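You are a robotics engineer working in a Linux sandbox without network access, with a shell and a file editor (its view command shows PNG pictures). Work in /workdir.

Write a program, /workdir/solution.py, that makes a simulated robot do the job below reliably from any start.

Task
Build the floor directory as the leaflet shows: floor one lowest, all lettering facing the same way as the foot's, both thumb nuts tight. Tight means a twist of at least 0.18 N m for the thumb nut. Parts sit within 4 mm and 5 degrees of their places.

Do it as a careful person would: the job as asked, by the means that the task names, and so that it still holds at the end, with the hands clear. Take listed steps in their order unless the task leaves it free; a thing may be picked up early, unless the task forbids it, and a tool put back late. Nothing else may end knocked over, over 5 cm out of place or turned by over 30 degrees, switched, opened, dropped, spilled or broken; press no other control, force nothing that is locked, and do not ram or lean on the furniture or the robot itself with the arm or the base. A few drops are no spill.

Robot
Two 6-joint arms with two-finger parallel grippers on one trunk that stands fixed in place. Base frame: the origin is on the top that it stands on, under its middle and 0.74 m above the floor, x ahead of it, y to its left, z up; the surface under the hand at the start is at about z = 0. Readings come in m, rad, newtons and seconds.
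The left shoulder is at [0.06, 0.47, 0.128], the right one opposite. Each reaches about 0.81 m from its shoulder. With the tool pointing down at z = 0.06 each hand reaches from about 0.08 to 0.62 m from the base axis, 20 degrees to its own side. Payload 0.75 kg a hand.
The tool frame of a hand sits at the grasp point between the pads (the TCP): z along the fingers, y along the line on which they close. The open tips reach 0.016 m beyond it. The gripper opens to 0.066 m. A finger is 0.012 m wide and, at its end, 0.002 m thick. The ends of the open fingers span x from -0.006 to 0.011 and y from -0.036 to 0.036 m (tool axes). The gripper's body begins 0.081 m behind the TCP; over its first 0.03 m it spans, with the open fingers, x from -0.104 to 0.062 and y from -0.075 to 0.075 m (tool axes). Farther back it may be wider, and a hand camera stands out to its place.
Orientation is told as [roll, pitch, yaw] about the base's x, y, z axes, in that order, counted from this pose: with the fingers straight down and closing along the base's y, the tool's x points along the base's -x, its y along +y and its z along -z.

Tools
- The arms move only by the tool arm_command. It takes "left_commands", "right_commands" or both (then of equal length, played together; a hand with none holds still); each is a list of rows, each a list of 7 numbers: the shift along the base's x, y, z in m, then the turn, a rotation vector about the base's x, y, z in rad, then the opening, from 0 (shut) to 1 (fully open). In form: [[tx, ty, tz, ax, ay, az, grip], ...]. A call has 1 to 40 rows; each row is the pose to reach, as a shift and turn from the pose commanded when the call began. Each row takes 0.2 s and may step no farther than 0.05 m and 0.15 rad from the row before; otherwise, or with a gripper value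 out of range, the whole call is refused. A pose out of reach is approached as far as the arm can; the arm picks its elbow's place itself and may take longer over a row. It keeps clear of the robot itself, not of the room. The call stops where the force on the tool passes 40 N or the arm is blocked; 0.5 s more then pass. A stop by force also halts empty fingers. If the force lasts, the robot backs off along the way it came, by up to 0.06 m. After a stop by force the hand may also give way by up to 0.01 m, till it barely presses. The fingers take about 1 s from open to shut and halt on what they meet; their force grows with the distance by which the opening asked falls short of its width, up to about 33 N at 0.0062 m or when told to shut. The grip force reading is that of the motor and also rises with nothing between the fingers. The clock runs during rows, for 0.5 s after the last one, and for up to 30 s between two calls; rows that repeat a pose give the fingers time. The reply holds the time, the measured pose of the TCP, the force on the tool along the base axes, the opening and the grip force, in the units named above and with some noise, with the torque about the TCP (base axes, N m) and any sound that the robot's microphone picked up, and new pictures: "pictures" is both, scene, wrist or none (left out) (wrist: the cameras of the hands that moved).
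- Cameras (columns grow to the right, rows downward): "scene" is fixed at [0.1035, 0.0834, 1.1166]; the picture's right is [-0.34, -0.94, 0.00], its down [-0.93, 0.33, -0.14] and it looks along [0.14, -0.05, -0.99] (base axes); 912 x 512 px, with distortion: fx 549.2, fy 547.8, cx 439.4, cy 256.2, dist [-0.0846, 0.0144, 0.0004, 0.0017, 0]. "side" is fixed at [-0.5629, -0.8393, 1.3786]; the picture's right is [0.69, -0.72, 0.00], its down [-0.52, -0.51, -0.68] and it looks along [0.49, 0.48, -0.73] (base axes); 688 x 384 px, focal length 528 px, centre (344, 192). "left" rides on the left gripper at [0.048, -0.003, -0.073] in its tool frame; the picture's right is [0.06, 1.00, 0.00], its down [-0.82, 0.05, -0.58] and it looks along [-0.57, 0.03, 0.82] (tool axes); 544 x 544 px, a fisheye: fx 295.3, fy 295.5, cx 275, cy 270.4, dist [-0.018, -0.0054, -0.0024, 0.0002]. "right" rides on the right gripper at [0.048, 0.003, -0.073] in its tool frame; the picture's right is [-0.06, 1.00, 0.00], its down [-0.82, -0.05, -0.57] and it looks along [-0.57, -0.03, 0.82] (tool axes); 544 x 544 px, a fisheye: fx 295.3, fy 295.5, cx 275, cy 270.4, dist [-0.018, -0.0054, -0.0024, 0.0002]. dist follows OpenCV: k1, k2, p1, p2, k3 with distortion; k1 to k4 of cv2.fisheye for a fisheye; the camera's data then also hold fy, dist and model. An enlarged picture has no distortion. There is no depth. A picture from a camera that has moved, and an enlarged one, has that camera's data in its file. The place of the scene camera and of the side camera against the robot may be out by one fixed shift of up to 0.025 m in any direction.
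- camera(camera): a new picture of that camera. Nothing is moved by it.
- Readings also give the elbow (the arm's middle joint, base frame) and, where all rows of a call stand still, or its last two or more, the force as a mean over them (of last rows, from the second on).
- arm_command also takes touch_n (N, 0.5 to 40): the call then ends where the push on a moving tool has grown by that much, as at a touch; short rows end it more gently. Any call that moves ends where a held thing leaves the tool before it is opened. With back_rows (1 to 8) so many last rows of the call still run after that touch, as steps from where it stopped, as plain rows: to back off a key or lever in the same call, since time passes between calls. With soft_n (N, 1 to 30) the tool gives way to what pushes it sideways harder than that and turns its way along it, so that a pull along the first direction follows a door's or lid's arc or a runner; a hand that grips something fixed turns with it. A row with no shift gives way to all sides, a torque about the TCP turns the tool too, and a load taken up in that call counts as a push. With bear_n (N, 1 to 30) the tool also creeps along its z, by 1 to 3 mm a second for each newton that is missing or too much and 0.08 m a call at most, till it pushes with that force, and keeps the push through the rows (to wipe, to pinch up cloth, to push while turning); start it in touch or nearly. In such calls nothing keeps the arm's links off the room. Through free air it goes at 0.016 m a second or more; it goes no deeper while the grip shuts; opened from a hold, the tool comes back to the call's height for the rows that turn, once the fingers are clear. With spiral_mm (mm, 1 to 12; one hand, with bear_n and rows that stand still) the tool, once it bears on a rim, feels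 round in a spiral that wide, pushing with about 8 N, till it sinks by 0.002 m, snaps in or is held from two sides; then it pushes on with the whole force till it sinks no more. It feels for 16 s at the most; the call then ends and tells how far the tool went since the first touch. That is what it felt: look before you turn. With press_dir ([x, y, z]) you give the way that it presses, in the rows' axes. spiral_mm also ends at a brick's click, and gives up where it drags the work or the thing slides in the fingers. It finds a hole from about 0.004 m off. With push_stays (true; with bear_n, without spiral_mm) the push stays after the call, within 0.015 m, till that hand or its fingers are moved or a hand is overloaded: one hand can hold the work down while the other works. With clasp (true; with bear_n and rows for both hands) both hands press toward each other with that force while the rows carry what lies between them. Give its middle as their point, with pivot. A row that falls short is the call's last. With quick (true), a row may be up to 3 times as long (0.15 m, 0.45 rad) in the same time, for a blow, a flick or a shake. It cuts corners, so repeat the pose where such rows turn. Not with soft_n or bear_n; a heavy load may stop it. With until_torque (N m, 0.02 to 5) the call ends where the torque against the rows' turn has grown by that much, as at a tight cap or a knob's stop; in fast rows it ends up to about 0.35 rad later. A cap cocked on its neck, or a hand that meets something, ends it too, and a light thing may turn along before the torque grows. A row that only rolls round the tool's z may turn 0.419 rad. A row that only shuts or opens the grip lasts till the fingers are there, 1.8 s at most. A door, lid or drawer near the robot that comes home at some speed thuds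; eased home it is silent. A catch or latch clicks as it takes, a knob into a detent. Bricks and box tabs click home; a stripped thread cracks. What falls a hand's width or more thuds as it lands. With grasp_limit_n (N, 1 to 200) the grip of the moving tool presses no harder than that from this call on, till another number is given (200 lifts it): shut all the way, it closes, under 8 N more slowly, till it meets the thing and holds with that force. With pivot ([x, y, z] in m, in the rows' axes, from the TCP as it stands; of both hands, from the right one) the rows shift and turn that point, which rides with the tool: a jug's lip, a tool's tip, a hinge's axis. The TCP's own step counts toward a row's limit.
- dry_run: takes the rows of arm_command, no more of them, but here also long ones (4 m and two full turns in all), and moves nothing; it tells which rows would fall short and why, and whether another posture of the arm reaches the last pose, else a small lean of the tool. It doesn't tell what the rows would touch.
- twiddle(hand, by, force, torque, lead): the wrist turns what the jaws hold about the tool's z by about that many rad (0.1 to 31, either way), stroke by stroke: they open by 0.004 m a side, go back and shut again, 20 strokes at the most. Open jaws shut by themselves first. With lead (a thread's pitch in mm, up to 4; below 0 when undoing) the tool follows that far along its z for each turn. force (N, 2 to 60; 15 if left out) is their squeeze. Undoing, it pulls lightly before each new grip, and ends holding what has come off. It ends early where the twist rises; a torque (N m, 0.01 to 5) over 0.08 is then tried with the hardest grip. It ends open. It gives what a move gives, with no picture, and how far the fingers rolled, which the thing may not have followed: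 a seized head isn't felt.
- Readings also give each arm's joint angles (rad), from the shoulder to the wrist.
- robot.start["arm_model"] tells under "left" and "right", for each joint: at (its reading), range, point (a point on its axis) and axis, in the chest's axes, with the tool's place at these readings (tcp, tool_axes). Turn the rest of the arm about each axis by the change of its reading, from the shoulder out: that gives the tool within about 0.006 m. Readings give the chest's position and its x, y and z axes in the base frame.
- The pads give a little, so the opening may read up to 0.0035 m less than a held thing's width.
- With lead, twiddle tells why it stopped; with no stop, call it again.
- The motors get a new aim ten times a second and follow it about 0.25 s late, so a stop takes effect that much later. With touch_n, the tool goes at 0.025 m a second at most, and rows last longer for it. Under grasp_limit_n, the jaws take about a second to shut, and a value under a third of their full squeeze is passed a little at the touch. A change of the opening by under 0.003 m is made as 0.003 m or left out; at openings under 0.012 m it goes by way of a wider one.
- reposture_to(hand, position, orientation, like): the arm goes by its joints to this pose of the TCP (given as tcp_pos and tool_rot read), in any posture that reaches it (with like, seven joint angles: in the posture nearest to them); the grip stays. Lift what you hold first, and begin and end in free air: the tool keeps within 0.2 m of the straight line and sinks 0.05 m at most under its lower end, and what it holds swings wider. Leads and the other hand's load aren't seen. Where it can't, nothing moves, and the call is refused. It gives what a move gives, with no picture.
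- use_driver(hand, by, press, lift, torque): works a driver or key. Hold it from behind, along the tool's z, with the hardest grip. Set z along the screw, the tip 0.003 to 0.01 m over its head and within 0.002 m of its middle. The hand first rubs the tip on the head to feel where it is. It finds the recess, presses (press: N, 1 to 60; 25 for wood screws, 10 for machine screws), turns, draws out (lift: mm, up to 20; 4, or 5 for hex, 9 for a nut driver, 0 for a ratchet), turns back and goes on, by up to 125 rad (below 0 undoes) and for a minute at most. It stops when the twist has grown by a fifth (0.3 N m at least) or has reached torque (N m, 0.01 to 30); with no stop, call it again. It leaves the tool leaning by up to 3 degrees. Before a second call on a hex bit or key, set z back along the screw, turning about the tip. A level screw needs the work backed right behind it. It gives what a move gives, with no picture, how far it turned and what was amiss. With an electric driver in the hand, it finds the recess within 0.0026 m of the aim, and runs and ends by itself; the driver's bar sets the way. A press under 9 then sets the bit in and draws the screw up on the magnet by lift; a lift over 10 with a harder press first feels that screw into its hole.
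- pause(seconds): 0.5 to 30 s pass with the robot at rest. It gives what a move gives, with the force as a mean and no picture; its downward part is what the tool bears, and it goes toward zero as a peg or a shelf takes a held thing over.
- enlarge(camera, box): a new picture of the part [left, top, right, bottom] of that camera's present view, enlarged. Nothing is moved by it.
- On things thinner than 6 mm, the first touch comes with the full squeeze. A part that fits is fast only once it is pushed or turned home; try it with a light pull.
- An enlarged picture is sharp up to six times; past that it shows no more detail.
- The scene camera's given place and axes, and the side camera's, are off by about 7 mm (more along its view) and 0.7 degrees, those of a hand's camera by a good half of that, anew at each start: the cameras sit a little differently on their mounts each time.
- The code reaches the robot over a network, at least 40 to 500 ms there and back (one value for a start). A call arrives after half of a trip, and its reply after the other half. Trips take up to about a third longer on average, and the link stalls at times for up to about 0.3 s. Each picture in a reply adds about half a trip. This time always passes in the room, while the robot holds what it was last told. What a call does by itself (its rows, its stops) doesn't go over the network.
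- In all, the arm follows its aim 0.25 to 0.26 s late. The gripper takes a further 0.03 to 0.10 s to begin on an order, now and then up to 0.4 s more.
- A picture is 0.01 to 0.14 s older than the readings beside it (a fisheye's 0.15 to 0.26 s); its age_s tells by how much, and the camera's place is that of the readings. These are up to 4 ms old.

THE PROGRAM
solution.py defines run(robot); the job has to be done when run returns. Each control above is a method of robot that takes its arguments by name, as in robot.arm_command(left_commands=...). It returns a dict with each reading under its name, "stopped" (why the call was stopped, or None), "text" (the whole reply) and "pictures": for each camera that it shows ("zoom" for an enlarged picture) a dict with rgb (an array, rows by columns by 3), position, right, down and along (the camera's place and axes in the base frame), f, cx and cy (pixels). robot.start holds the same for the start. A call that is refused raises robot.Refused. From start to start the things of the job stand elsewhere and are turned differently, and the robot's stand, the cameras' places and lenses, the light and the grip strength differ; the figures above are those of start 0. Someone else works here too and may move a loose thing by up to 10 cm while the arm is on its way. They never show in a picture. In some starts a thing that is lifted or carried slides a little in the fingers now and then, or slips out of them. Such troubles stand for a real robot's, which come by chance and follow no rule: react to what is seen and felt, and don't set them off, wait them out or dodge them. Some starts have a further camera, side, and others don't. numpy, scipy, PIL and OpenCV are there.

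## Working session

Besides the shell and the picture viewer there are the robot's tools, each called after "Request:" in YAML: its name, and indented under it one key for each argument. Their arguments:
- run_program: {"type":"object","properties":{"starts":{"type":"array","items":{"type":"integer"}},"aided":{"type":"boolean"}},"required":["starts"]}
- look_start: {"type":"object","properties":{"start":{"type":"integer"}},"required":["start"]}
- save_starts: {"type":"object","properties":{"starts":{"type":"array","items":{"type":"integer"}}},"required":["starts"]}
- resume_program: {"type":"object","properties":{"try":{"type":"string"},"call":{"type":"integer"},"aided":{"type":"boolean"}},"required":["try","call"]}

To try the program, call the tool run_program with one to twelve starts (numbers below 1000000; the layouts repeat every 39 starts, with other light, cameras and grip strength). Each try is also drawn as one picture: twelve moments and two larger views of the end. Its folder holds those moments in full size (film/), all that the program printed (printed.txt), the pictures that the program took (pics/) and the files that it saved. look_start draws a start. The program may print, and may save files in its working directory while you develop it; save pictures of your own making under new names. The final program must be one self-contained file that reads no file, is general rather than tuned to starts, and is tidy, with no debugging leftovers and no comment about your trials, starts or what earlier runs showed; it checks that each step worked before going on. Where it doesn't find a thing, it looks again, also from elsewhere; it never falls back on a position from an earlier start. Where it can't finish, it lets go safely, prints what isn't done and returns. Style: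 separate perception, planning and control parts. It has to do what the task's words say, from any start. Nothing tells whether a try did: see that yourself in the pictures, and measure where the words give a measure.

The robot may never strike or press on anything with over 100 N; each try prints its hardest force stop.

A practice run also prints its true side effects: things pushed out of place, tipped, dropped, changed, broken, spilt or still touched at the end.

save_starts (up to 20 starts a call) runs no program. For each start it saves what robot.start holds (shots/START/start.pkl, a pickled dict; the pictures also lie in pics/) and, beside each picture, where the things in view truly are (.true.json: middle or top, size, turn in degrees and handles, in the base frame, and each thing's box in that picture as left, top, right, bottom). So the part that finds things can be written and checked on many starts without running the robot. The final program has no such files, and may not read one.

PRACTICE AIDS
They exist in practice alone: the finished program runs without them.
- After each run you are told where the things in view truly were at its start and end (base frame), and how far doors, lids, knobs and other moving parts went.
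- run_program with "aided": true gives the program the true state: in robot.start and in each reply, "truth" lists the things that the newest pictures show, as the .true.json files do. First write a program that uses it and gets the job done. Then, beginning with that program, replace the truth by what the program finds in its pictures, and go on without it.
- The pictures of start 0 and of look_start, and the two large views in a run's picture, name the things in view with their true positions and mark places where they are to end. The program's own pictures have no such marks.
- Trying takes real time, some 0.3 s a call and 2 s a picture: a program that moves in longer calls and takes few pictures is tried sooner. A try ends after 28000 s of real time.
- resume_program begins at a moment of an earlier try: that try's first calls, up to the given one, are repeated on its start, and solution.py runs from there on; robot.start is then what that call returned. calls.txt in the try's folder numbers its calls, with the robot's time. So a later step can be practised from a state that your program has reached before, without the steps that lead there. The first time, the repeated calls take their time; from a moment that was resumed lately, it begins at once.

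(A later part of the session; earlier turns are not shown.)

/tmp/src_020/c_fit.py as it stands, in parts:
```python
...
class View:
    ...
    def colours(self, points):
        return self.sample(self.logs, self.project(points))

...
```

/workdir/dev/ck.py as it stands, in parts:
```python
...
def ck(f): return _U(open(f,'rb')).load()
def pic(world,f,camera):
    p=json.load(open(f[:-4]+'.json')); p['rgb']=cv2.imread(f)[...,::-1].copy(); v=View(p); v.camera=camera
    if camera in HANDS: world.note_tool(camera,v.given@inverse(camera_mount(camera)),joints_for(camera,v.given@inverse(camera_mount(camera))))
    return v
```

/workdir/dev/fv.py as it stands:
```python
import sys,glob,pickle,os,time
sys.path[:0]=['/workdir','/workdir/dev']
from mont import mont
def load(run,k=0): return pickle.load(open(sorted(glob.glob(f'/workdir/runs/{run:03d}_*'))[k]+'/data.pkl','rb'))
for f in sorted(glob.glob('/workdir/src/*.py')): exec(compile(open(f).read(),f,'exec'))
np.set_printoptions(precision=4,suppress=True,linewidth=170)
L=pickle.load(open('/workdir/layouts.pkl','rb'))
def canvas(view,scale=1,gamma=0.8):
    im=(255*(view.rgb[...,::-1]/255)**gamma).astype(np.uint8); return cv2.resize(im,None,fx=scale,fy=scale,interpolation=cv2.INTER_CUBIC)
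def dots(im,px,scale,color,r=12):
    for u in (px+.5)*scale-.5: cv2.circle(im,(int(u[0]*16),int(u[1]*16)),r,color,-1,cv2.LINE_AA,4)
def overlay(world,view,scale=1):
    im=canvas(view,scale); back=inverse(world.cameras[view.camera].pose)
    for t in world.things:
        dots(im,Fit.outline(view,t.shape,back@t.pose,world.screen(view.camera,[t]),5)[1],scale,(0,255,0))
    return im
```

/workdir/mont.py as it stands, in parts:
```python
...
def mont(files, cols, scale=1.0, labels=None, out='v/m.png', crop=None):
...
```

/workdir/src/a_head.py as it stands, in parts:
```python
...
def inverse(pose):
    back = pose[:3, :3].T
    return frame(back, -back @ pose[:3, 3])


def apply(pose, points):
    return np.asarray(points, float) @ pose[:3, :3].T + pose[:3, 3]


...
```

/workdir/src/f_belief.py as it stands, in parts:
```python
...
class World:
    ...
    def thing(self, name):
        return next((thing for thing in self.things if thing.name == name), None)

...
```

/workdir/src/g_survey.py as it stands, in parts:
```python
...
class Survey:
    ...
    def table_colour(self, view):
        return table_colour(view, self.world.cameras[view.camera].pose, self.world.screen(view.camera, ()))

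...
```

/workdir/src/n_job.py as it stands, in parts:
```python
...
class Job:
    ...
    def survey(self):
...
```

```bash
cd /workdir && cat src/j_*.py; sed -n 170,207p src/m_*.py; cat src/a_*.py | sed -n 1,144p
```

```text
# ======================================================================================================
# Planning: the matings
# ======================================================================================================

class Mating:
    """How a part goes to its place. A variant is one way to do it; path(variant) gives the part's poses from
    the hover to the seat in the foot's frame, and unfit(grasp) the hardship of doing it with a grasp."""

    RETREAT, LEAST = 0.05, 0.002

    def __init__(self, world, thing):
        self.world, self.thing, self.foot = world, thing, world.thing("foot")

    def built(self):
        return self.world.riders(self.foot)

    def posts(self):
        return sorted((thing for thing in self.built() if thing.shape is POST), key=lambda post: post.local[0, 3])

    def anchor(self, variant):
        """The foot's frame, shifted and turned to fit the tops of the posts, which have some play."""
        tops = [apply(post.local, POST_LENGTH * EZ) for post in self.posts()]
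        (x, y, z), (dx, dy, _) = (tops[0] + tops[1]) / 2, tops[1] - tops[0]
        return self.foot.pose @ flat_pose(x, y, np.arctan2(dy, dx), z - POST_TOP)

    def entered(self, variant):
        """The part's pose on the foot once it is in and let go."""
        return inverse(self.foot.pose) @ self.anchor(variant) @ self.seat(variant)

    def tools(self, variant, grasp):
        anchor = self.anchor(variant)
        tools = [anchor @ pose @ grasp.pose for pose in self.path(variant)]
        return tools + [self.retreat(tools[-1])]

    def retreat(self, tool):
        return backed(tool, self.RETREAT)

    def options(self, hand, grasps):
        """For each grasp, the least hardship of the mating, and the variant that has it."""
        rooms = functools.lru_cache(None)(
            lambda width: Room(self.world, hand, open_gap(width), self.built(), [self.thing], alone=True))
        options = []
        for grasp in grasps:
            unfit = self.unfit(grasp)
            costs = [unfit + rooms(grasp.width).cost(self.tools(variant, grasp), self.LEAST) if unfit < np.inf else unfit
                     for variant in self.variants]
            options.append((min(costs), self.variants[int(np.argmin(costs))]))
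        return options


class PostMating(Mating):
    """A post leans so that one corner dips into the socket, is pushed into the socket's corner, and rises upright."""

    LEAN, INSET = 13 * DEG, 0.005

    def __init__(self, world, thing, sides):
        super().__init__(world, thing)
        self.variants = [(side, np.array([u, v, 0])) for side in sides for u in (-1, 1) for v in (-1, 1)]

    def anchor(self, variant):
        return self.foot.pose

    def seat(self, variant):
        return flat_pose(variant[0] * SOCKET_X, 0, np.pi * (variant[0] > 0), SOCKET_FLOOR)

    def stage(self, variant, lean, inset, depth):
        corner = variant[1]
        upright = self.seat(variant) @ shift(*corner * (SOCKET_HALF - POST_HALF - inset) + (FOOT_TOP - SOCKET_FLOOR - depth) * EZ)
        return pivoted(upright, POST_HALF * corner, lean * np.cross(EZ, corner))

    def path(self, variant):
        return [self.stage(variant, self.LEAN, self.INSET, -0.02), self.stage(variant, 0, 0, 0.008), self.seat(variant)]

    def unfit(self, grasp):
        return 0.0 if apply(grasp.pose, PAD)[2] > 0.17 else np.inf


class SlatMating(Mating):
    """A slat is rolled so that its lower edge finds the grooves, rolled back, and lowered onto the stack."""

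    ROLL, INSET, LEAST = 33 * DEG, 0.0033, 0.003

    def __init__(self, world, thing, floor):
        super().__init__(world, thing)
        self.floor, self.variants = floor, [-1, 1]

    def seat(self, variant=None):
        return shift(z=FOOT_TOP + self.floor * SLAT_HEIGHT)

    def stage(self, side, roll, inset, depth):
        upright = shift(0, side * (GROOVE_HALF - THICKNESS / 2 - inset), POST_TOP - depth)
        return pivoted(upright, side * THICKNESS / 2 * EY, -side * roll * EX)

    def path(self, variant):
        heights = np.arange(self.seat()[2, 3], POST_TOP, 0.026)[::-1]
        return [self.stage(variant, self.ROLL, self.INSET, depth) for depth in (-0.04, 0)] + [shift(z=z) for z in heights]

    def retreat(self, tool):
        return raised(tool, POST_TOP + 0.045 - tool[2, 3])

    def unfit(self, grasp):
        pad = apply(grasp.pose, PAD)
        return (pad[0] / 0.03) ** 2 if grasp.width == THICKNESS and grasp.pose[2, 2] < 0 and abs(pad[0]) < 0.06 else np.inf


class RailMating(Mating):
    variants = [0, np.pi]

    def seat(self, variant):
        return flat_pose(0, 0, variant, POST_TOP)

    def path(self, variant):
        return [raised(self.seat(variant), 0.045), self.seat(variant)]

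    def unfit(self, grasp):
        pad = apply(grasp.pose, PAD)
        return (pad[0] / 0.04) ** 2 if grasp.pose[2, 2] < -0.7 and abs(pad[0]) < 0.07 else np.inf


class NutMating(Mating):
    def __init__(self, world, thing, sides):
        super().__init__(world, thing)
        self.variants = [(side, yaw) for side in sides for yaw in np.arange(0, 2 * np.pi, np.pi / 6)]

    def post(self, variant):
        return self.posts()[variant[0] > 0]

    def anchor(self, variant):
        top = apply(self.post(variant).local, (POST_LENGTH + 0.02) * EZ)
        return self.foot.pose @ shift(*top - (variant[0] * SOCKET_X, 0, POST_TOP + 0.02))

    def seat(self, variant):
        return flat_pose(variant[0] * SOCKET_X, 0, variant[1], POST_TOP + RAIL_THICKNESS)

    def entered(self, variant):
        return raised(super().entered(variant), THREAD_LENGTH)

    def path(self, variant):
        seat = self.seat(variant)
        return [raised(seat, 0.028), seat @ flat_pose(0, 0, 0.5, 0.012), seat @ flat_pose(0, 0, -0.5, 0.012), seat]

    def retreat(self, tool):
        return backed(tool, 0.03)

    def unfit(self, grasp):
        lean = np.arccos(-grasp.pose[2, 2].clip(-1, 1))
        return (lean / (4 * DEG)) ** 2 if lean < 18 * DEG else np.inf


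class PlateMating(Mating):
    """The plate leans so that one corner dips into the rail's slot, like a post."""

    ROLL, PITCH = 20 * DEG, 3 * DEG
    variants = [np.array([u, v, 0]) for u in (-1, 1) for v in (-1, 1)]

    def anchor(self, variant):
        rail = self.world.thing("rail").local
        return self.foot.pose @ flat_pose(*rail[:2, 3], np.arctan(rail[1, 0] / rail[0, 0]), rail[2, 3] - POST_TOP)

    def seat(self, variant=None):
        return shift(z=POST_TOP + RAIL_THICKNESS)

    def stage(self, corner, share, inset, depth):
        upright = shift(*corner * (0.001 - np.asarray(inset)) + (POST_TOP + RAIL_HEIGHT - depth) * EZ)
        lean = share * np.array([-corner[1] * self.ROLL, corner[0] * self.PITCH, 0])
        return pivoted(upright, corner * (PLATE_HALF, THICKNESS / 2, 0), lean)

    def path(self, variant):
        return [self.stage(variant, 1, 0.004, -0.02), self.seat()]

    def unfit(self, grasp):
        pad = apply(grasp.pose, PAD)
        return (pad[0] / 0.04) ** 2 if grasp.width == THICKNESS and grasp.pose[2, 2] < 0 else np.inf


            return False
        self.slide(raised(self.seat, 0.004), pace=0.3)
        return self.press(raised(self.seat, -0.001)) < 0.005


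class RailFitter(Fitter):
    PLAY, ENDS, TOLERANCE = spread((0.8, 0.8, 0.3), (0.5, 0.2, 0.3)), along_x((-SOCKET_X, SOCKET_X), 0, 0), (0.004, 0.004, 0.006)

    def outlook(self):
        sights = spots(along_x((-SOCKET_X, SOCKET_X), 0, POST_TOP + 0.015), (0.012, 0.012, 0.01))
        return sights, 0.22, looking(self.foot.pose[:3, 1] - 0.4 * EZ)

    def targets(self):
        return self.mating.posts()

    def attempt(self):
        holes, entered = self.ENDS, raised(self.seat, 0.011)
        self.hover(raised(self.seat, 0.03), holes)
        self.pin_down(holes, 0.001)
        self.hover(raised(self.seat, 0.024), holes, 0.0008, 0.0012)
        self.press(entered)
        if (np.abs(self.off(entered, holes)) > (0.004, 0.004, 0.006)).any():
            return False
        return self.press(raised(self.seat, -0.001)) < 0.004


class NutFitter(Fitter):
    """Slips a nut over its stud, and screws it down with strokes of the wrist until the twist has risen."""

    GRIP, OPEN, LIGHT, TIGHT, ROLLS = np.array([0.0008, 0, 0.012]), 0.038, 12, 0.29, np.linspace(-2.5, 2.5, 21)
    PLAY, ENDS, TOLERANCE = spread((1, 1, 0.3), 0.3), [np.zeros(3)], (0.004, 0.004, 0.003)

    def outlook(self):
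        return spots([self.seat[:3, 3] + 0.018 * EZ], (0.006, 0.006, 0.012)), 0.17, dipping(15)

    def targets(self):
        return [self.world.thing("rail"), self.mating.post(self.variant)]

"""Builds the floor directory: two posts, seven slats, the top rail, two thumb nuts, the welcome plate.

The arms' readings are off by millimetres and degrees, so every grasp and every mating is aimed by
fitting the parts' edges in the pictures, relative to the fingers that the same pictures show.

Parts of this file: geometry, perception, planning, control, and the job itself.
"""
import collections
import contextlib
import functools
import itertools

import cv2
import numpy as np
from scipy.optimize import linear_sum_assignment
from scipy.spatial import ConvexHull
from scipy.spatial.transform import Rotation

# ======================================================================================================
# Geometry
# ======================================================================================================

DEG = np.pi / 180
MM = 0.001
HANDS = ("left", "right")
EX, EY, EZ = np.eye(3)
DOWN = np.diag([-1.0, 1.0, -1.0])
BOX_CORNERS = np.array(list(itertools.product((-1, 1), repeat=3)))


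def turn(vector):
    """Rotation matrix of a rotation vector."""
    x, y, z = vector
    angle = (x * x + y * y + z * z) ** 0.5
    if angle < 1e-12:
        return np.eye(3)
    k = np.array([[0, -z, y], [z, 0, -x], [-y, x, 0]]) / angle
    return np.eye(3) + np.sin(angle) * k + (1 - np.cos(angle)) * (k @ k)


def turn_vector(matrix):
    return Rotation.from_matrix(matrix[:3, :3]).as_rotvec()


def rot_x(angle):
    return turn((angle, 0, 0))


def rot_y(angle):
    return turn((0, angle, 0))


def rot_z(angle):
    return turn((0, 0, angle))


def frame(rotation=None, origin=(0, 0, 0)):
    pose = np.eye(4)
    if rotation is not None:
        pose[:3, :3] = rotation
    pose[:3, 3] = origin
    return pose


def shift(x=0.0, y=0.0, z=0.0):
    return frame(None, (x, y, z))


def flat_pose(x, y, yaw, z=0.0):
    return frame(rot_z(yaw), (x, y, z))


def inverse(pose):
    back = pose[:3, :3].T
    return frame(back, -back @ pose[:3, 3])


def apply(pose, points):
    return np.asarray(points, float) @ pose[:3, :3].T + pose[:3, 3]


def small_move(six, about=(0, 0, 0)):
    """A shift (first three numbers) and a turn (last three) about a point."""
    rotation = turn(six[3:])
    return frame(rotation, six[:3] + np.asarray(about) - rotation @ about)


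def pivoted(pose, point, vector):
    """A pose turned by a rotation vector about a point, both given in its own frame."""
    return pose @ small_move(np.r_[0, 0, 0, vector], point)


def adjoint(pose):
    """Takes a small move in this frame to the same move in the outer frame, about that frame's origin."""
    rotation = pose[:3, :3]
    return np.block([[rotation, np.cross(pose[:3, 3], rotation.T).T], [np.zeros((3, 3)), rotation]])


def difference(goal, pose):
    """Shift and turn, in base axes, that take pose to goal."""
    return np.r_[goal[:3, 3] - pose[:3, 3], turn_vector(goal[:3, :3] @ pose[:3, :3].T)]


def displaced(pose, six):
    return frame(turn(six[3:]) @ pose[:3, :3], pose[:3, 3] + six[:3])


def between(start, goal, share):
    return displaced(start, share * difference(goal, start))


def raised(pose, height):
    return shift(z=height) @ pose


def along_x(places, y, z):
    return [np.array([x, y, z]) for x in places]


def spread(shift_mm, turn_degrees):
    """Six standard deviations, in m and rad; each argument is one number or three."""
    return np.r_[np.ones(3) * shift_mm * MM, np.ones(3) * turn_degrees * DEG]


def norm(vector):
    return float(np.linalg.norm(vector))


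def unit(vector):
    return np.asarray(vector, float) / norm(vector)


def wrap(angle):
    return (angle + np.pi) % (2 * np.pi) - np.pi


def yaw_of(pose):
    return float(np.arctan2(pose[1, 0], pose[0, 0]))


def lean_of(pose):
    return float(np.arccos(np.clip(pose[2, 2], -1, 1)))
```

```bash
cd /workdir && ls runs | tail -12; grep -v " fit " runs/028_start111/log.txt | awk '$1>=292 && $1<=318' | cut -c1-220; echo ....; grep -v " fit " runs/028_start111/log.txt | awk '$1>=622 && $1<=660' | cut -c1-220; echo ....; grep -v " fit " runs/028_start113/log.txt | awk '$1>=30 && $1<=48' | cut -c1-220
```

```text
024_start100
025_start100
026_start100
027_start105
028_start100
028_start105
028_start106
028_start108
028_start109
028_start111
028_start113
028_start132
 292  622.3  travel right [251.7 113.   87.9] err [-0.4  0.1  1.1]
 299  634.2  held pad[85.6  0.  15. ] z[-0.34, 0.0, -0.94] x[0.9, 0.0, -0.3] gap 4.8
 300  636.2 TEXT right hand out of reach, approached as far as the arm can: row 5 (row 5: the arm would meet the other arm; short by 0.007 m and 0.0 rad)
 300  636.2 TROUBLE a row fell short ['fetch', 'bring', 'pick', 'line', 'follow', 'send']
 300  636.2 RECOVER []
 300  636.2 CHECKPOINT trouble real 902
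 302  640.2  LOSE green [225.2 216.2  44.9] [  0.1   0.1 -76.5]
 303  640.2   CATCHUP foot False
 304  643.2 STOP arm_command stopped in row 1 (right hand): the held thing left the tool; the commanded pose is now the measured one 
 304  643.2 TEXT stopped in row 1 (right hand): the held thing left the tool; the commanded pose is now the measured one
 304  643.2 TROUBLE stopped in row 1 (right hand): the held thing left the tool; the commanded pose is now the measured one ['park', 'park', 'go', 'travel', 'follow', 'send']
 304  643.2 RECOVER []
 304  643.2 CHECKPOINT trouble real 909
 307  647.2   CATCHUP foot False
 309  654.8  travel left [340.6 559.3 321.4] err [-0.6  0.7 -1.4]
 311  662.8  travel right [ 340.2 -560.   322.5] err [-0.2 -0.  -2.5]
 312  662.8   CATCHUP foot False
 312  662.8   CATCHUP rack False
 313  662.8  RELOCATE scene green False [ 225.2  216.2 -500. ] [0. 0. 0.]
 314  671.9  travel left [253.7 307.9 260.2] err [-0.9  0.2 -0.4]
 315  671.9  RELOCATE left green False [ 225.2  216.2 -500. ] [0. 0. 0.]
 316  679.8  travel right [225.7  55.2 226.1] err [ 2.4  1.2 -0. ]
 317  679.8  RELOCATE right green False [ 225.2  216.2 -500. ] [0. 0. 0.]
 318  685.2  travel left [198.8 322.9 259.9] err [ 1.6 -1.4 -0.2]
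....
 622 1445.2   CATCHUP foot False
 622 1445.2   CATCHUP grey False
 622 1445.2 CHECKPOINT after grey real 1934
 622 1445.2 STEP rail
 622 1445.2 CLOSE_ON right rail pad[0. 0. 7.] z[0.0, 0.0, -1.0] x[-1.0, 0.0, 0.0]
 623 1451.6  travel right [ 336.8 -418.7   80.8] err [ 0.3 -2.3 -1.4]
 630 1462.6  held pad[-0.   0.   6.2] z[-0.0, 0.0, -1.0] x[-1.0, 0.0, 0.0] gap 25.1
 632 1465.0 BROUGHT ('right', 0)
 632 1465.0 CHECKPOINT brought real 1957
 633 1465.0   CATCHUP foot False
 633 1465.0   CATCHUP holder False
 634 1472.4  travel left [340.9 559.9 322.8] err [-0.9  0.1 -2.8]
 635 1475.2 STOP arm_command stopped in row 5 (right hand): the held thing left the tool; the commanded pose is now the measured one 
 635 1475.2 TEXT stopped in row 5 (right hand): the held thing left the tool; the commanded pose is now the measured one
 635 1475.2 TROUBLE stopped in row 5 (right hand): the held thing left the tool; the commanded pose is now the measured one ['fit', 'work', 'go', 'travel', 'follow', 'send']
 635 1475.2 RECOVER []
 635 1475.2 CHECKPOINT trouble real 1972
 637 1479.2  LOSE rail [ 377.6 -307.8  132. ] [  1.3  -1.  -83.8]
 638 1479.2   CATCHUP foot False
 638 1479.2   CATCHUP holder False
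 639 1482.2  travel left [340.3 559.7 322.2] err [-0.3  0.3 -2.2]
 641 1487.4  travel right [ 340.  -558.8  319.1] err [ 0.  -1.2  0.9]
 643 1487.4  RELOCATE scene rail True [ 350.1 -371.9   -0. ] [ 0.  -0.  97.5]
 645 1501.6  travel right [ 396.2 -370.5  160.9] err [-0.9  1.5  1.1]
 646 1501.6 RECOVERED
 646 1501.6 CLOSE_ON right rail pad[0. 0. 7.] z[0.0, 0.0, -1.0] x[1.0, -0.0, 0.0]
 648 1512.4  travel right [ 351.1 -375.5   77.9] err [-0.2  0.7  1.4]
 654 1521.6  held pad[-0.5  0.   5.8] z[-0.0, 0.0, -1.0] x[1.0, 0.0, -0.0] gap 25.3
 656 1524.0 BROUGHT ('right', 0)
 656 1524.0 CHECKPOINT brought real 2034
 657 1524.0   CATCHUP holder False
 659 1534.5  travel right [ 279.2 -118.6  277.7] err [ 0.2 -1.4  3.3]
 660 1539.3  travel left [192.4  40.4 325.5] err [-2.2 -4.4 -1.4]
....
  30   69.6  travel right [ 295.3 -349.5  354.7] err [-0.  -0.2  0.4]
  32   69.6 CHECKPOINT after inspection real 112
  32   69.6 STEP first post
  32   69.6 CLOSE_ON right first post pad[  0.   0. 196.] z[0.0, 0.0, -1.0] x[1.0, -0.0, 0.0]
  33   77.4  travel right [ 326.8 -320.   276.3] err [ 0.2  0.4 -2.3]
  39   86.3  held pad[ -0.1   0.  195.5] z[0.0, 0.0, -1.0] x[1.0, 0.0, 0.0] gap 19.5
  40   88.8 STOP arm_command stopped in row 6 (right hand): the held thing left the tool; the commanded pose is now the measured one 
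  40   88.8 TEXT stopped in row 6 (right hand): the held thing left the tool; the commanded pose is now the measured one
  40   88.8 TROUBLE stopped in row 6 (right hand): the held thing left the tool; the commanded pose is now the measured one ['fetch', 'bring', 'pick', 'line', 'follow', 'send']
  40   88.8 RECOVER []
  40   88.8 CHECKPOINT trouble real 132
  42   92.7  LOSE first post [ 321.8 -317.4   50.5] [  0.3  -0.8 179.8]
  43   92.7   CATCHUP rail False
  44   98.0  travel left [341.  561.  321.4] err [-1.  -1.  -1.4]
  46  102.3  travel right [ 339.7 -560.4  319. ] err [0.3 0.4 1. ]
  48  102.3  RELOCATE scene first post False [ 321.8 -317.4 -500. ] [0. 0. 0.]
```

```bash
cd /workdir && sed -n 296,306p runs/028_start111/calls.txt | cut -c1-200; sed -n 628,638p runs/028_start111/calls.txt | cut -c1-200;  sed -n 34,44p runs/028_start113/calls.txt | cut -c1-200; cat dev/ck.py; cat mont.py; cat b.sh build.sh; grep -l "left the tool" runs/*/log.txt
```

```text
296 629.0 s arm_command
297 630.8 s arm_command
298 632.6 s arm_command
299 634.2 s arm_command
300 636.2 s arm_command
301 638.2 s pause
302 640.2 s pause
303 640.7 s camera
304 643.2 s arm_command
305 645.2 s pause
306 647.2 s pause
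628 1459.2 s arm_command
629 1461.0 s arm_command
630 1462.6 s arm_command
631 1465.0 s arm_command
632 1465.4 s camera
633 1466.2 s camera
634 1472.4 s arm_command
635 1475.2 s arm_command
636 1477.2 s pause
637 1479.2 s pause
638 1479.7 s camera
34 77.8 s camera
35 80.3 s arm_command
36 80.8 s camera
37 83.0 s arm_command
38 84.7 s arm_command
39 86.3 s arm_command
40 88.8 s arm_command
41 90.8 s pause
42 92.7 s pause
43 93.2 s camera
44 98.0 s arm_command
"""load checkpoints and saved pictures offline"""
from fv import *
import json
class _R:
    Refused=Exception
class _U(pickle.Unpickler):
    def persistent_load(s,n): return _R() if n=='ROB' else globals()[n]
def ck(f): return _U(open(f,'rb')).load()
def pic(world,f,camera):
    p=json.load(open(f[:-4]+'.json')); p['rgb']=cv2.imread(f)[...,::-1].copy(); v=View(p); v.camera=camera
    if camera in HANDS: world.note_tool(camera,v.given@inverse(camera_mount(camera)),joints_for(camera,v.given@inverse(camera_mount(camera))))
    return v
import sys, numpy as np, cv2
def mont(files, cols, scale=1.0, labels=None, out='v/m.png', crop=None):
    ims=[]
    for i,f in enumerate(files):
        im=cv2.imread(f) if isinstance(f,str) else f
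        if crop: im=im[crop[1]:crop[3],crop[0]:crop[2]]
        im=cv2.resize(im,None,fx=scale,fy=scale,interpolation=cv2.INTER_AREA if scale<1 else cv2.INTER_CUBIC)
        cv2.putText(im,str(labels[i]) if labels else (f.split('/')[-1] if isinstance(f,str) else str(i)),(4,16),0,0.5,(0,255,255),1)
        ims.append(im)
    H=max(i.shape[0] for i in ims);W=max(i.shape[1] for i in ims)
    rows=(len(ims)+cols-1)//cols
    M=np.zeros((rows*H,cols*W,3),np.uint8)
    for k,im in enumerate(ims):
        r,c=divmod(k,cols); M[r*H:r*H+im.shape[0],c*W:c*W+im.shape[1]]=im
    cv2.imwrite(out,M)
#!/bin/bash
# b.sh 'python settings': development build with hooks
echo "$1" > /tmp/set.py; ./build.sh dev/hooks.py /tmp/set.py
#!/bin/bash
# build.sh [extra files]: solution.py = src + extras
cat src/*.py "$@" > solution.py && python3 -m py_compile solution.py
runs/016_start2/log.txt
runs/028_start111/log.txt
runs/028_start113/log.txt
```

```bash
cd /workdir && ls runs/028_start113/pics | head -60 | tr '\n' ' '; python3 -c "
from mont import mont
import glob
f=sorted(glob.glob('runs/028_start113/pics/*scene.png'))[2]
g=sorted(glob.glob('runs/028_start111/pics/*scene.png'))
print(f,g[10:24])
mont([f,g[12]],1,1.0,None,'v/a.png')"
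```

```text
000_left.json 000_left.png 000_right.json 000_right.png 000_scene.json 000_scene.png 000_side.json 000_side.png 006_left.json 006_left.png 010_left.json 010_left.png 016_right.json 016_right.png 020_right.json 020_right.png 023_left.json 023_left.png 026_left.json 026_left.png 029_right.json 029_right.png 032_right.json 032_right.png 033_scene.json 033_scene.png 035_zoom.json 035_zoom.png 038_zoom.json 038_zoom.png 040_zoom.json 040_zoom.png 041_zoom.json 041_zoom.png 045_right.json 045_right.png 047_right.json 047_right.png 056_scene.json 056_scene.png 061_scene.json 061_scene.png 062_scene.json 062_scene.png 065_right.json 065_right.png 069_zoom.json 069_zoom.png 072_left.json 072_left.png 075_zoom.json 075_zoom.png 077_right.json 077_right.png 080_right.json 080_right.png 083_zoom.json 083_zoom.png 086_scene.json 086_scene.png runs/028_start113/pics/056_scene.png ['runs/028_start111/pics/355_scene.png', 'runs/028_start111/pics/356_scene.png', 'runs/028_start111/pics/395_scene.png', 'runs/028_start111/pics/398_scene.png', 'runs/028_start111/pics/399_scene.png', 'runs/028_start111/pics/438_scene.png', 'runs/028_start111/pics/441_scene.png', 'runs/028_start111/pics/442_scene.png', 'runs/028_start111/pics/481_scene.png', 'runs/028_start111/pics/484_scene.png', 'runs/028_start111/pics/485_scene.png', 'runs/028_start111/pics/544_scene.png', 'runs/028_start111/pics/573_scene.png', 'runs/028_start111/pics/576_scene.png']
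```

View /workdir/v/a.png

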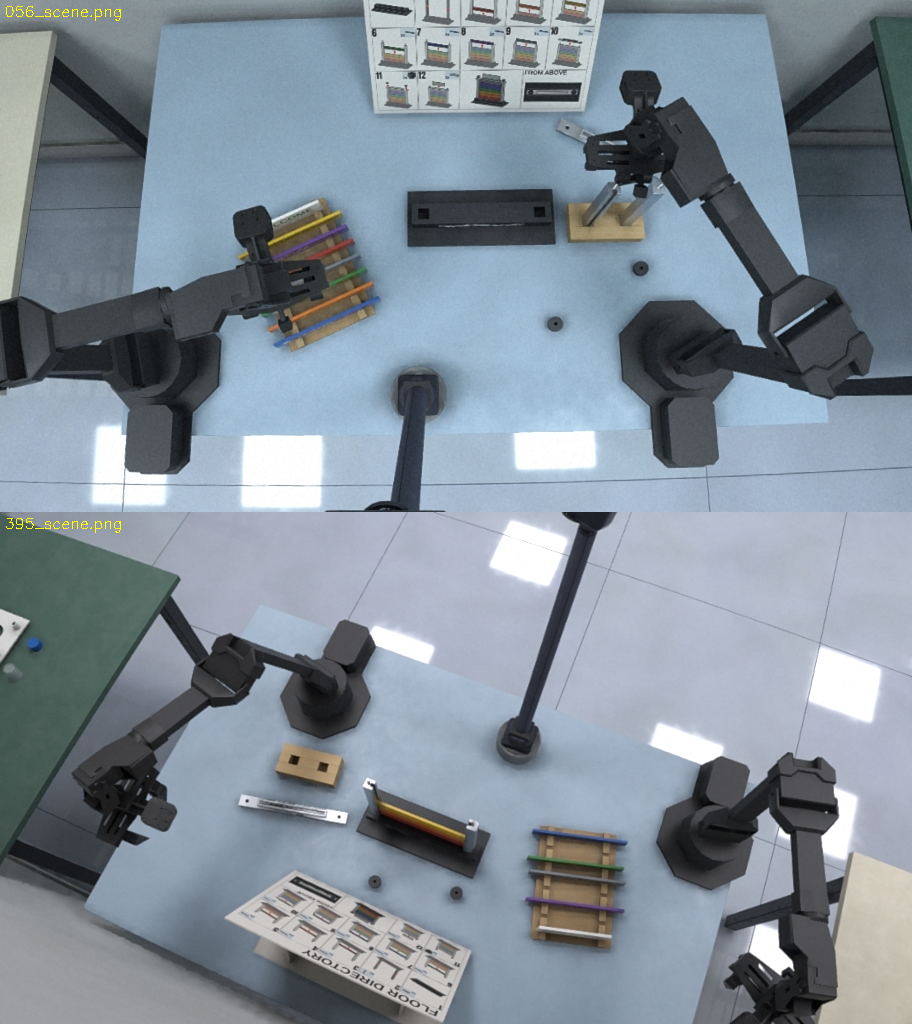

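```bash
cd /workdir && cat dev/fv.py; ls runs/028_start105/ck_* | head -8; ls runs/028_start105/pics | grep -E "scene.png" | head; cat > dev/c1.py <<'E'
from ck import *
import glob,sys
np.set_printoptions(precision=2,suppress=True,linewidth=200)
for run in ['028_start100','028_start105','028_start106','028_start108','028_start109','028_start111','028_start113','028_start132']:
    f=sorted(glob.glob(f'/workdir/runs/{run}/ck_*'))[2]
    job=ck(f); w=job.world
    p=sorted(glob.glob(f'/workdir/runs/{run}/pics/*scene.png'))[1]
    v=pic(w,p,'scene'); tc=job.crew.survey.table_colour(v); back=inverse(w.cameras['scene'].pose)
    out=[]
    for n,pts in (('rack',[(x,y,.006) for x in (-.03,0,.03) for y in (-.12,-.09,-.06,0,.06)]),('holder',[(x,y,.03) for x in (-.06,0,.06) for y in (-.025,.025)]),('foot',[(x,y,.008) for x in (-.1,0,.1) for y in (-.04,.04)]),('rail',[(x,0,.01) for x in (-.12,-.095,.095,.12)]),('first nut',[(.008,0,.018),(-.008,0,.018),(0,.008,.018)])):
        out.append(np.median(v.colours(apply(back@w.thing(n).pose,pts)),0)-tc)
    print(run,np.exp(tc)-8,*out)
E
cd dev && python3 c1.py
```

```text
import sys,glob,pickle,os,time
sys.path[:0]=['/workdir','/workdir/dev']
from mont import mont
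def load(run,k=0): return pickle.load(open(sorted(glob.glob(f'/workdir/runs/{run:03d}_*'))[k]+'/data.pkl','rb'))
for f in sorted(glob.glob('/workdir/src/*.py')): exec(compile(open(f).read(),f,'exec'))
np.set_printoptions(precision=4,suppress=True,linewidth=170)
L=pickle.load(open('/workdir/layouts.pkl','rb'))
def canvas(view,scale=1,gamma=0.8):
    im=(255*(view.rgb[...,::-1]/255)**gamma).astype(np.uint8); return cv2.resize(im,None,fx=scale,fy=scale,interpolation=cv2.INTER_CUBIC)
def dots(im,px,scale,color,r=12):
    for u in (px+.5)*scale-.5: cv2.circle(im,(int(u[0]*16),int(u[1]*16)),r,color,-1,cv2.LINE_AA,4)
def overlay(world,view,scale=1):
    im=canvas(view,scale); back=inverse(world.cameras[view.camera].pose)
    for t in world.things:
        dots(im,Fit.outline(view,t.shape,back@t.pose,world.screen(view.camera,[t]),5)[1],scale,(0,255,0))
    return im
runs/028_start105/ck_0016_21.1.pkl
runs/028_start105/ck_0025_46.6.pkl
runs/028_start105/ck_0032_60.7.pkl
runs/028_start105/ck_0042_81.5.pkl
runs/028_start105/ck_0067_118.7.pkl
runs/028_start105/ck_0076_131.9.pkl
runs/028_start105/ck_0103_173.2.pkl
runs/028_start105/ck_0123_213.0.pkl
000_scene.png
031_scene.png
054_scene.png
095_scene.png
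150_scene.png
231_scene.png
278_scene.png
328_scene.png
376_scene.png
412_scene.png
028_start100 [157.09 184.4  207.88] [-0.35 -0.62 -0.82] [-0.79 -0.87 -0.92] [-1.04 -1.12 -1.16] [-0.02 -0.1  -0.16] [-0.96 -1.01 -1.04]
028_start105 [130.28 148.77 162.1 ] [-0.47 -0.76 -1.1 ] [-0.41 -0.51 -0.58] [-1.06 -1.15 -1.2 ] [ 0.02 -0.07 -0.13] [-0.74 -0.83 -0.86]
028_start106 [132.19 145.23 157.37] [-0.44 -0.72 -1.05] [-0.26 -0.48 -0.75] [-1.04 -1.13 -1.18] [-0.25 -0.34 -0.41] [-0.66 -0.75 -0.79]
028_start108 [108.32 130.83 149.32] [-0.31 -0.59 -0.84] [ 0.16 -0.08 -0.38] [-1.09 -1.2  -1.24] [-0.53 -0.63 -0.7 ] [-0.99 -1.09 -1.12]
028_start109 [118.39 136.97 153.89] [-0.47 -0.73 -1.02] [ 0.04 -0.23 -0.55] [-0.81 -0.91 -0.96] [0.27 0.18 0.13] [-0.76 -0.84 -0.86]
028_start111 [138.6  154.83 171.04] [-0.44 -0.69 -1.01] [ 0.03 -0.22 -0.43] [-0.68 -0.78 -0.83] [0.56 0.46 0.38] [-0.71 -0.79 -0.82]
028_start113 [140.11 166.49 187.71] [-0.29 -0.56 -0.89] [-0.53 -0.64 -0.77] [-1.08 -1.15 -1.22] [-0.03 -0.12 -0.18] [-0.61 -0.7  -0.73]
028_start132 [124.07 141.23 151.98] [-0.33 -0.63 -0.89] [ 0.09 -0.19 -0.56] [-1.07 -1.17 -1.22] [-0.39 -0.48 -0.54] [-0.73 -0.83 -0.86]
```

```bash
cd /workdir && grep -h "TEXT" runs/02[2-8]*/log.txt | grep -v "torque\|left the tool" | sed 's/^ *[0-9]* *[0-9.]* //' | sed 's/[0-9.]\+/N/g' | sort | uniq -c | sort -rn | head; grep -c . runs/028*/log.txt; grep "meet" runs/0*/log.txt | cut -c1-200 | head -20; cat dev/ed.py
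```

```text
     33 TEXT right joints allow a turn about the tool's z of: [N, -N]
      8 TEXT left joints allow a turn about the tool's z of: [N, -N]
      3 TEXT left joints allow a turn about the tool's z of: [N, N]
      3 TEXT left hand out of reach, approached as far as the arm can: row N (row N: the arm would meet the robot's body; short by N m and N rad)
      1 TEXT right hand out of reach, approached as far as the arm can: row N (row N: the arm would meet the other arm; short by N m and N rad)
      1 TEXT heard: thud
runs/028_start100/log.txt:1289
runs/028_start105/log.txt:1286
runs/028_start106/log.txt:1359
runs/028_start108/log.txt:1635
runs/028_start109/log.txt:1242
runs/028_start111/log.txt:1841
runs/028_start113/log.txt:356
runs/028_start132/log.txt:1276
runs/022_start108/log.txt:    self.hand_over(hand, thing, *meeting)
runs/024_start100/log.txt: 329  559.0 TEXT left hand out of reach, approached as far as the arm can: row 3 (row 3: the arm would meet the robot's body; short by 0.007 m and 0.0 rad)
runs/024_start100/log.txt: 331  560.8 TEXT left hand out of reach, approached as far as the arm can: row 2 (row 2: the arm would meet the robot's body; short by 0.006 m and 0.0 rad)
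runs/024_start100/log.txt: 332  562.1 TEXT left hand out of reach, approached as far as the arm can: row 3 (row 3: the arm would meet the robot's body; short by 0.003 m and 0.0 rad)
runs/028_start111/log.txt: 300  636.2 TEXT right hand out of reach, approached as far as the arm can: row 5 (row 5: the arm would meet the other arm; short by 0.007 m and 0.0 rad)
def sub(f,a,b,n=1):
    f=f if '/' in f else __import__('glob').glob(f'/workdir/src/{f}_*.py')[0]
    s=open(f).read(); assert s.count(a)>=1,(f,a); open(f,'w').write(s.replace(a,b) if n==0 else s.replace(a,b,n))
def cut(f,a,b,new):
    """replace from the start of a up to (not including) b"""
    f=f if '/' in f else __import__('glob').glob(f'/workdir/src/{f}_*.py')[0]
    s=open(f).read(); i=s.index(a); j=len(s) if b is None else s.index(b,i+1); open(f,'w').write(s[:i]+new+s[j:])
```

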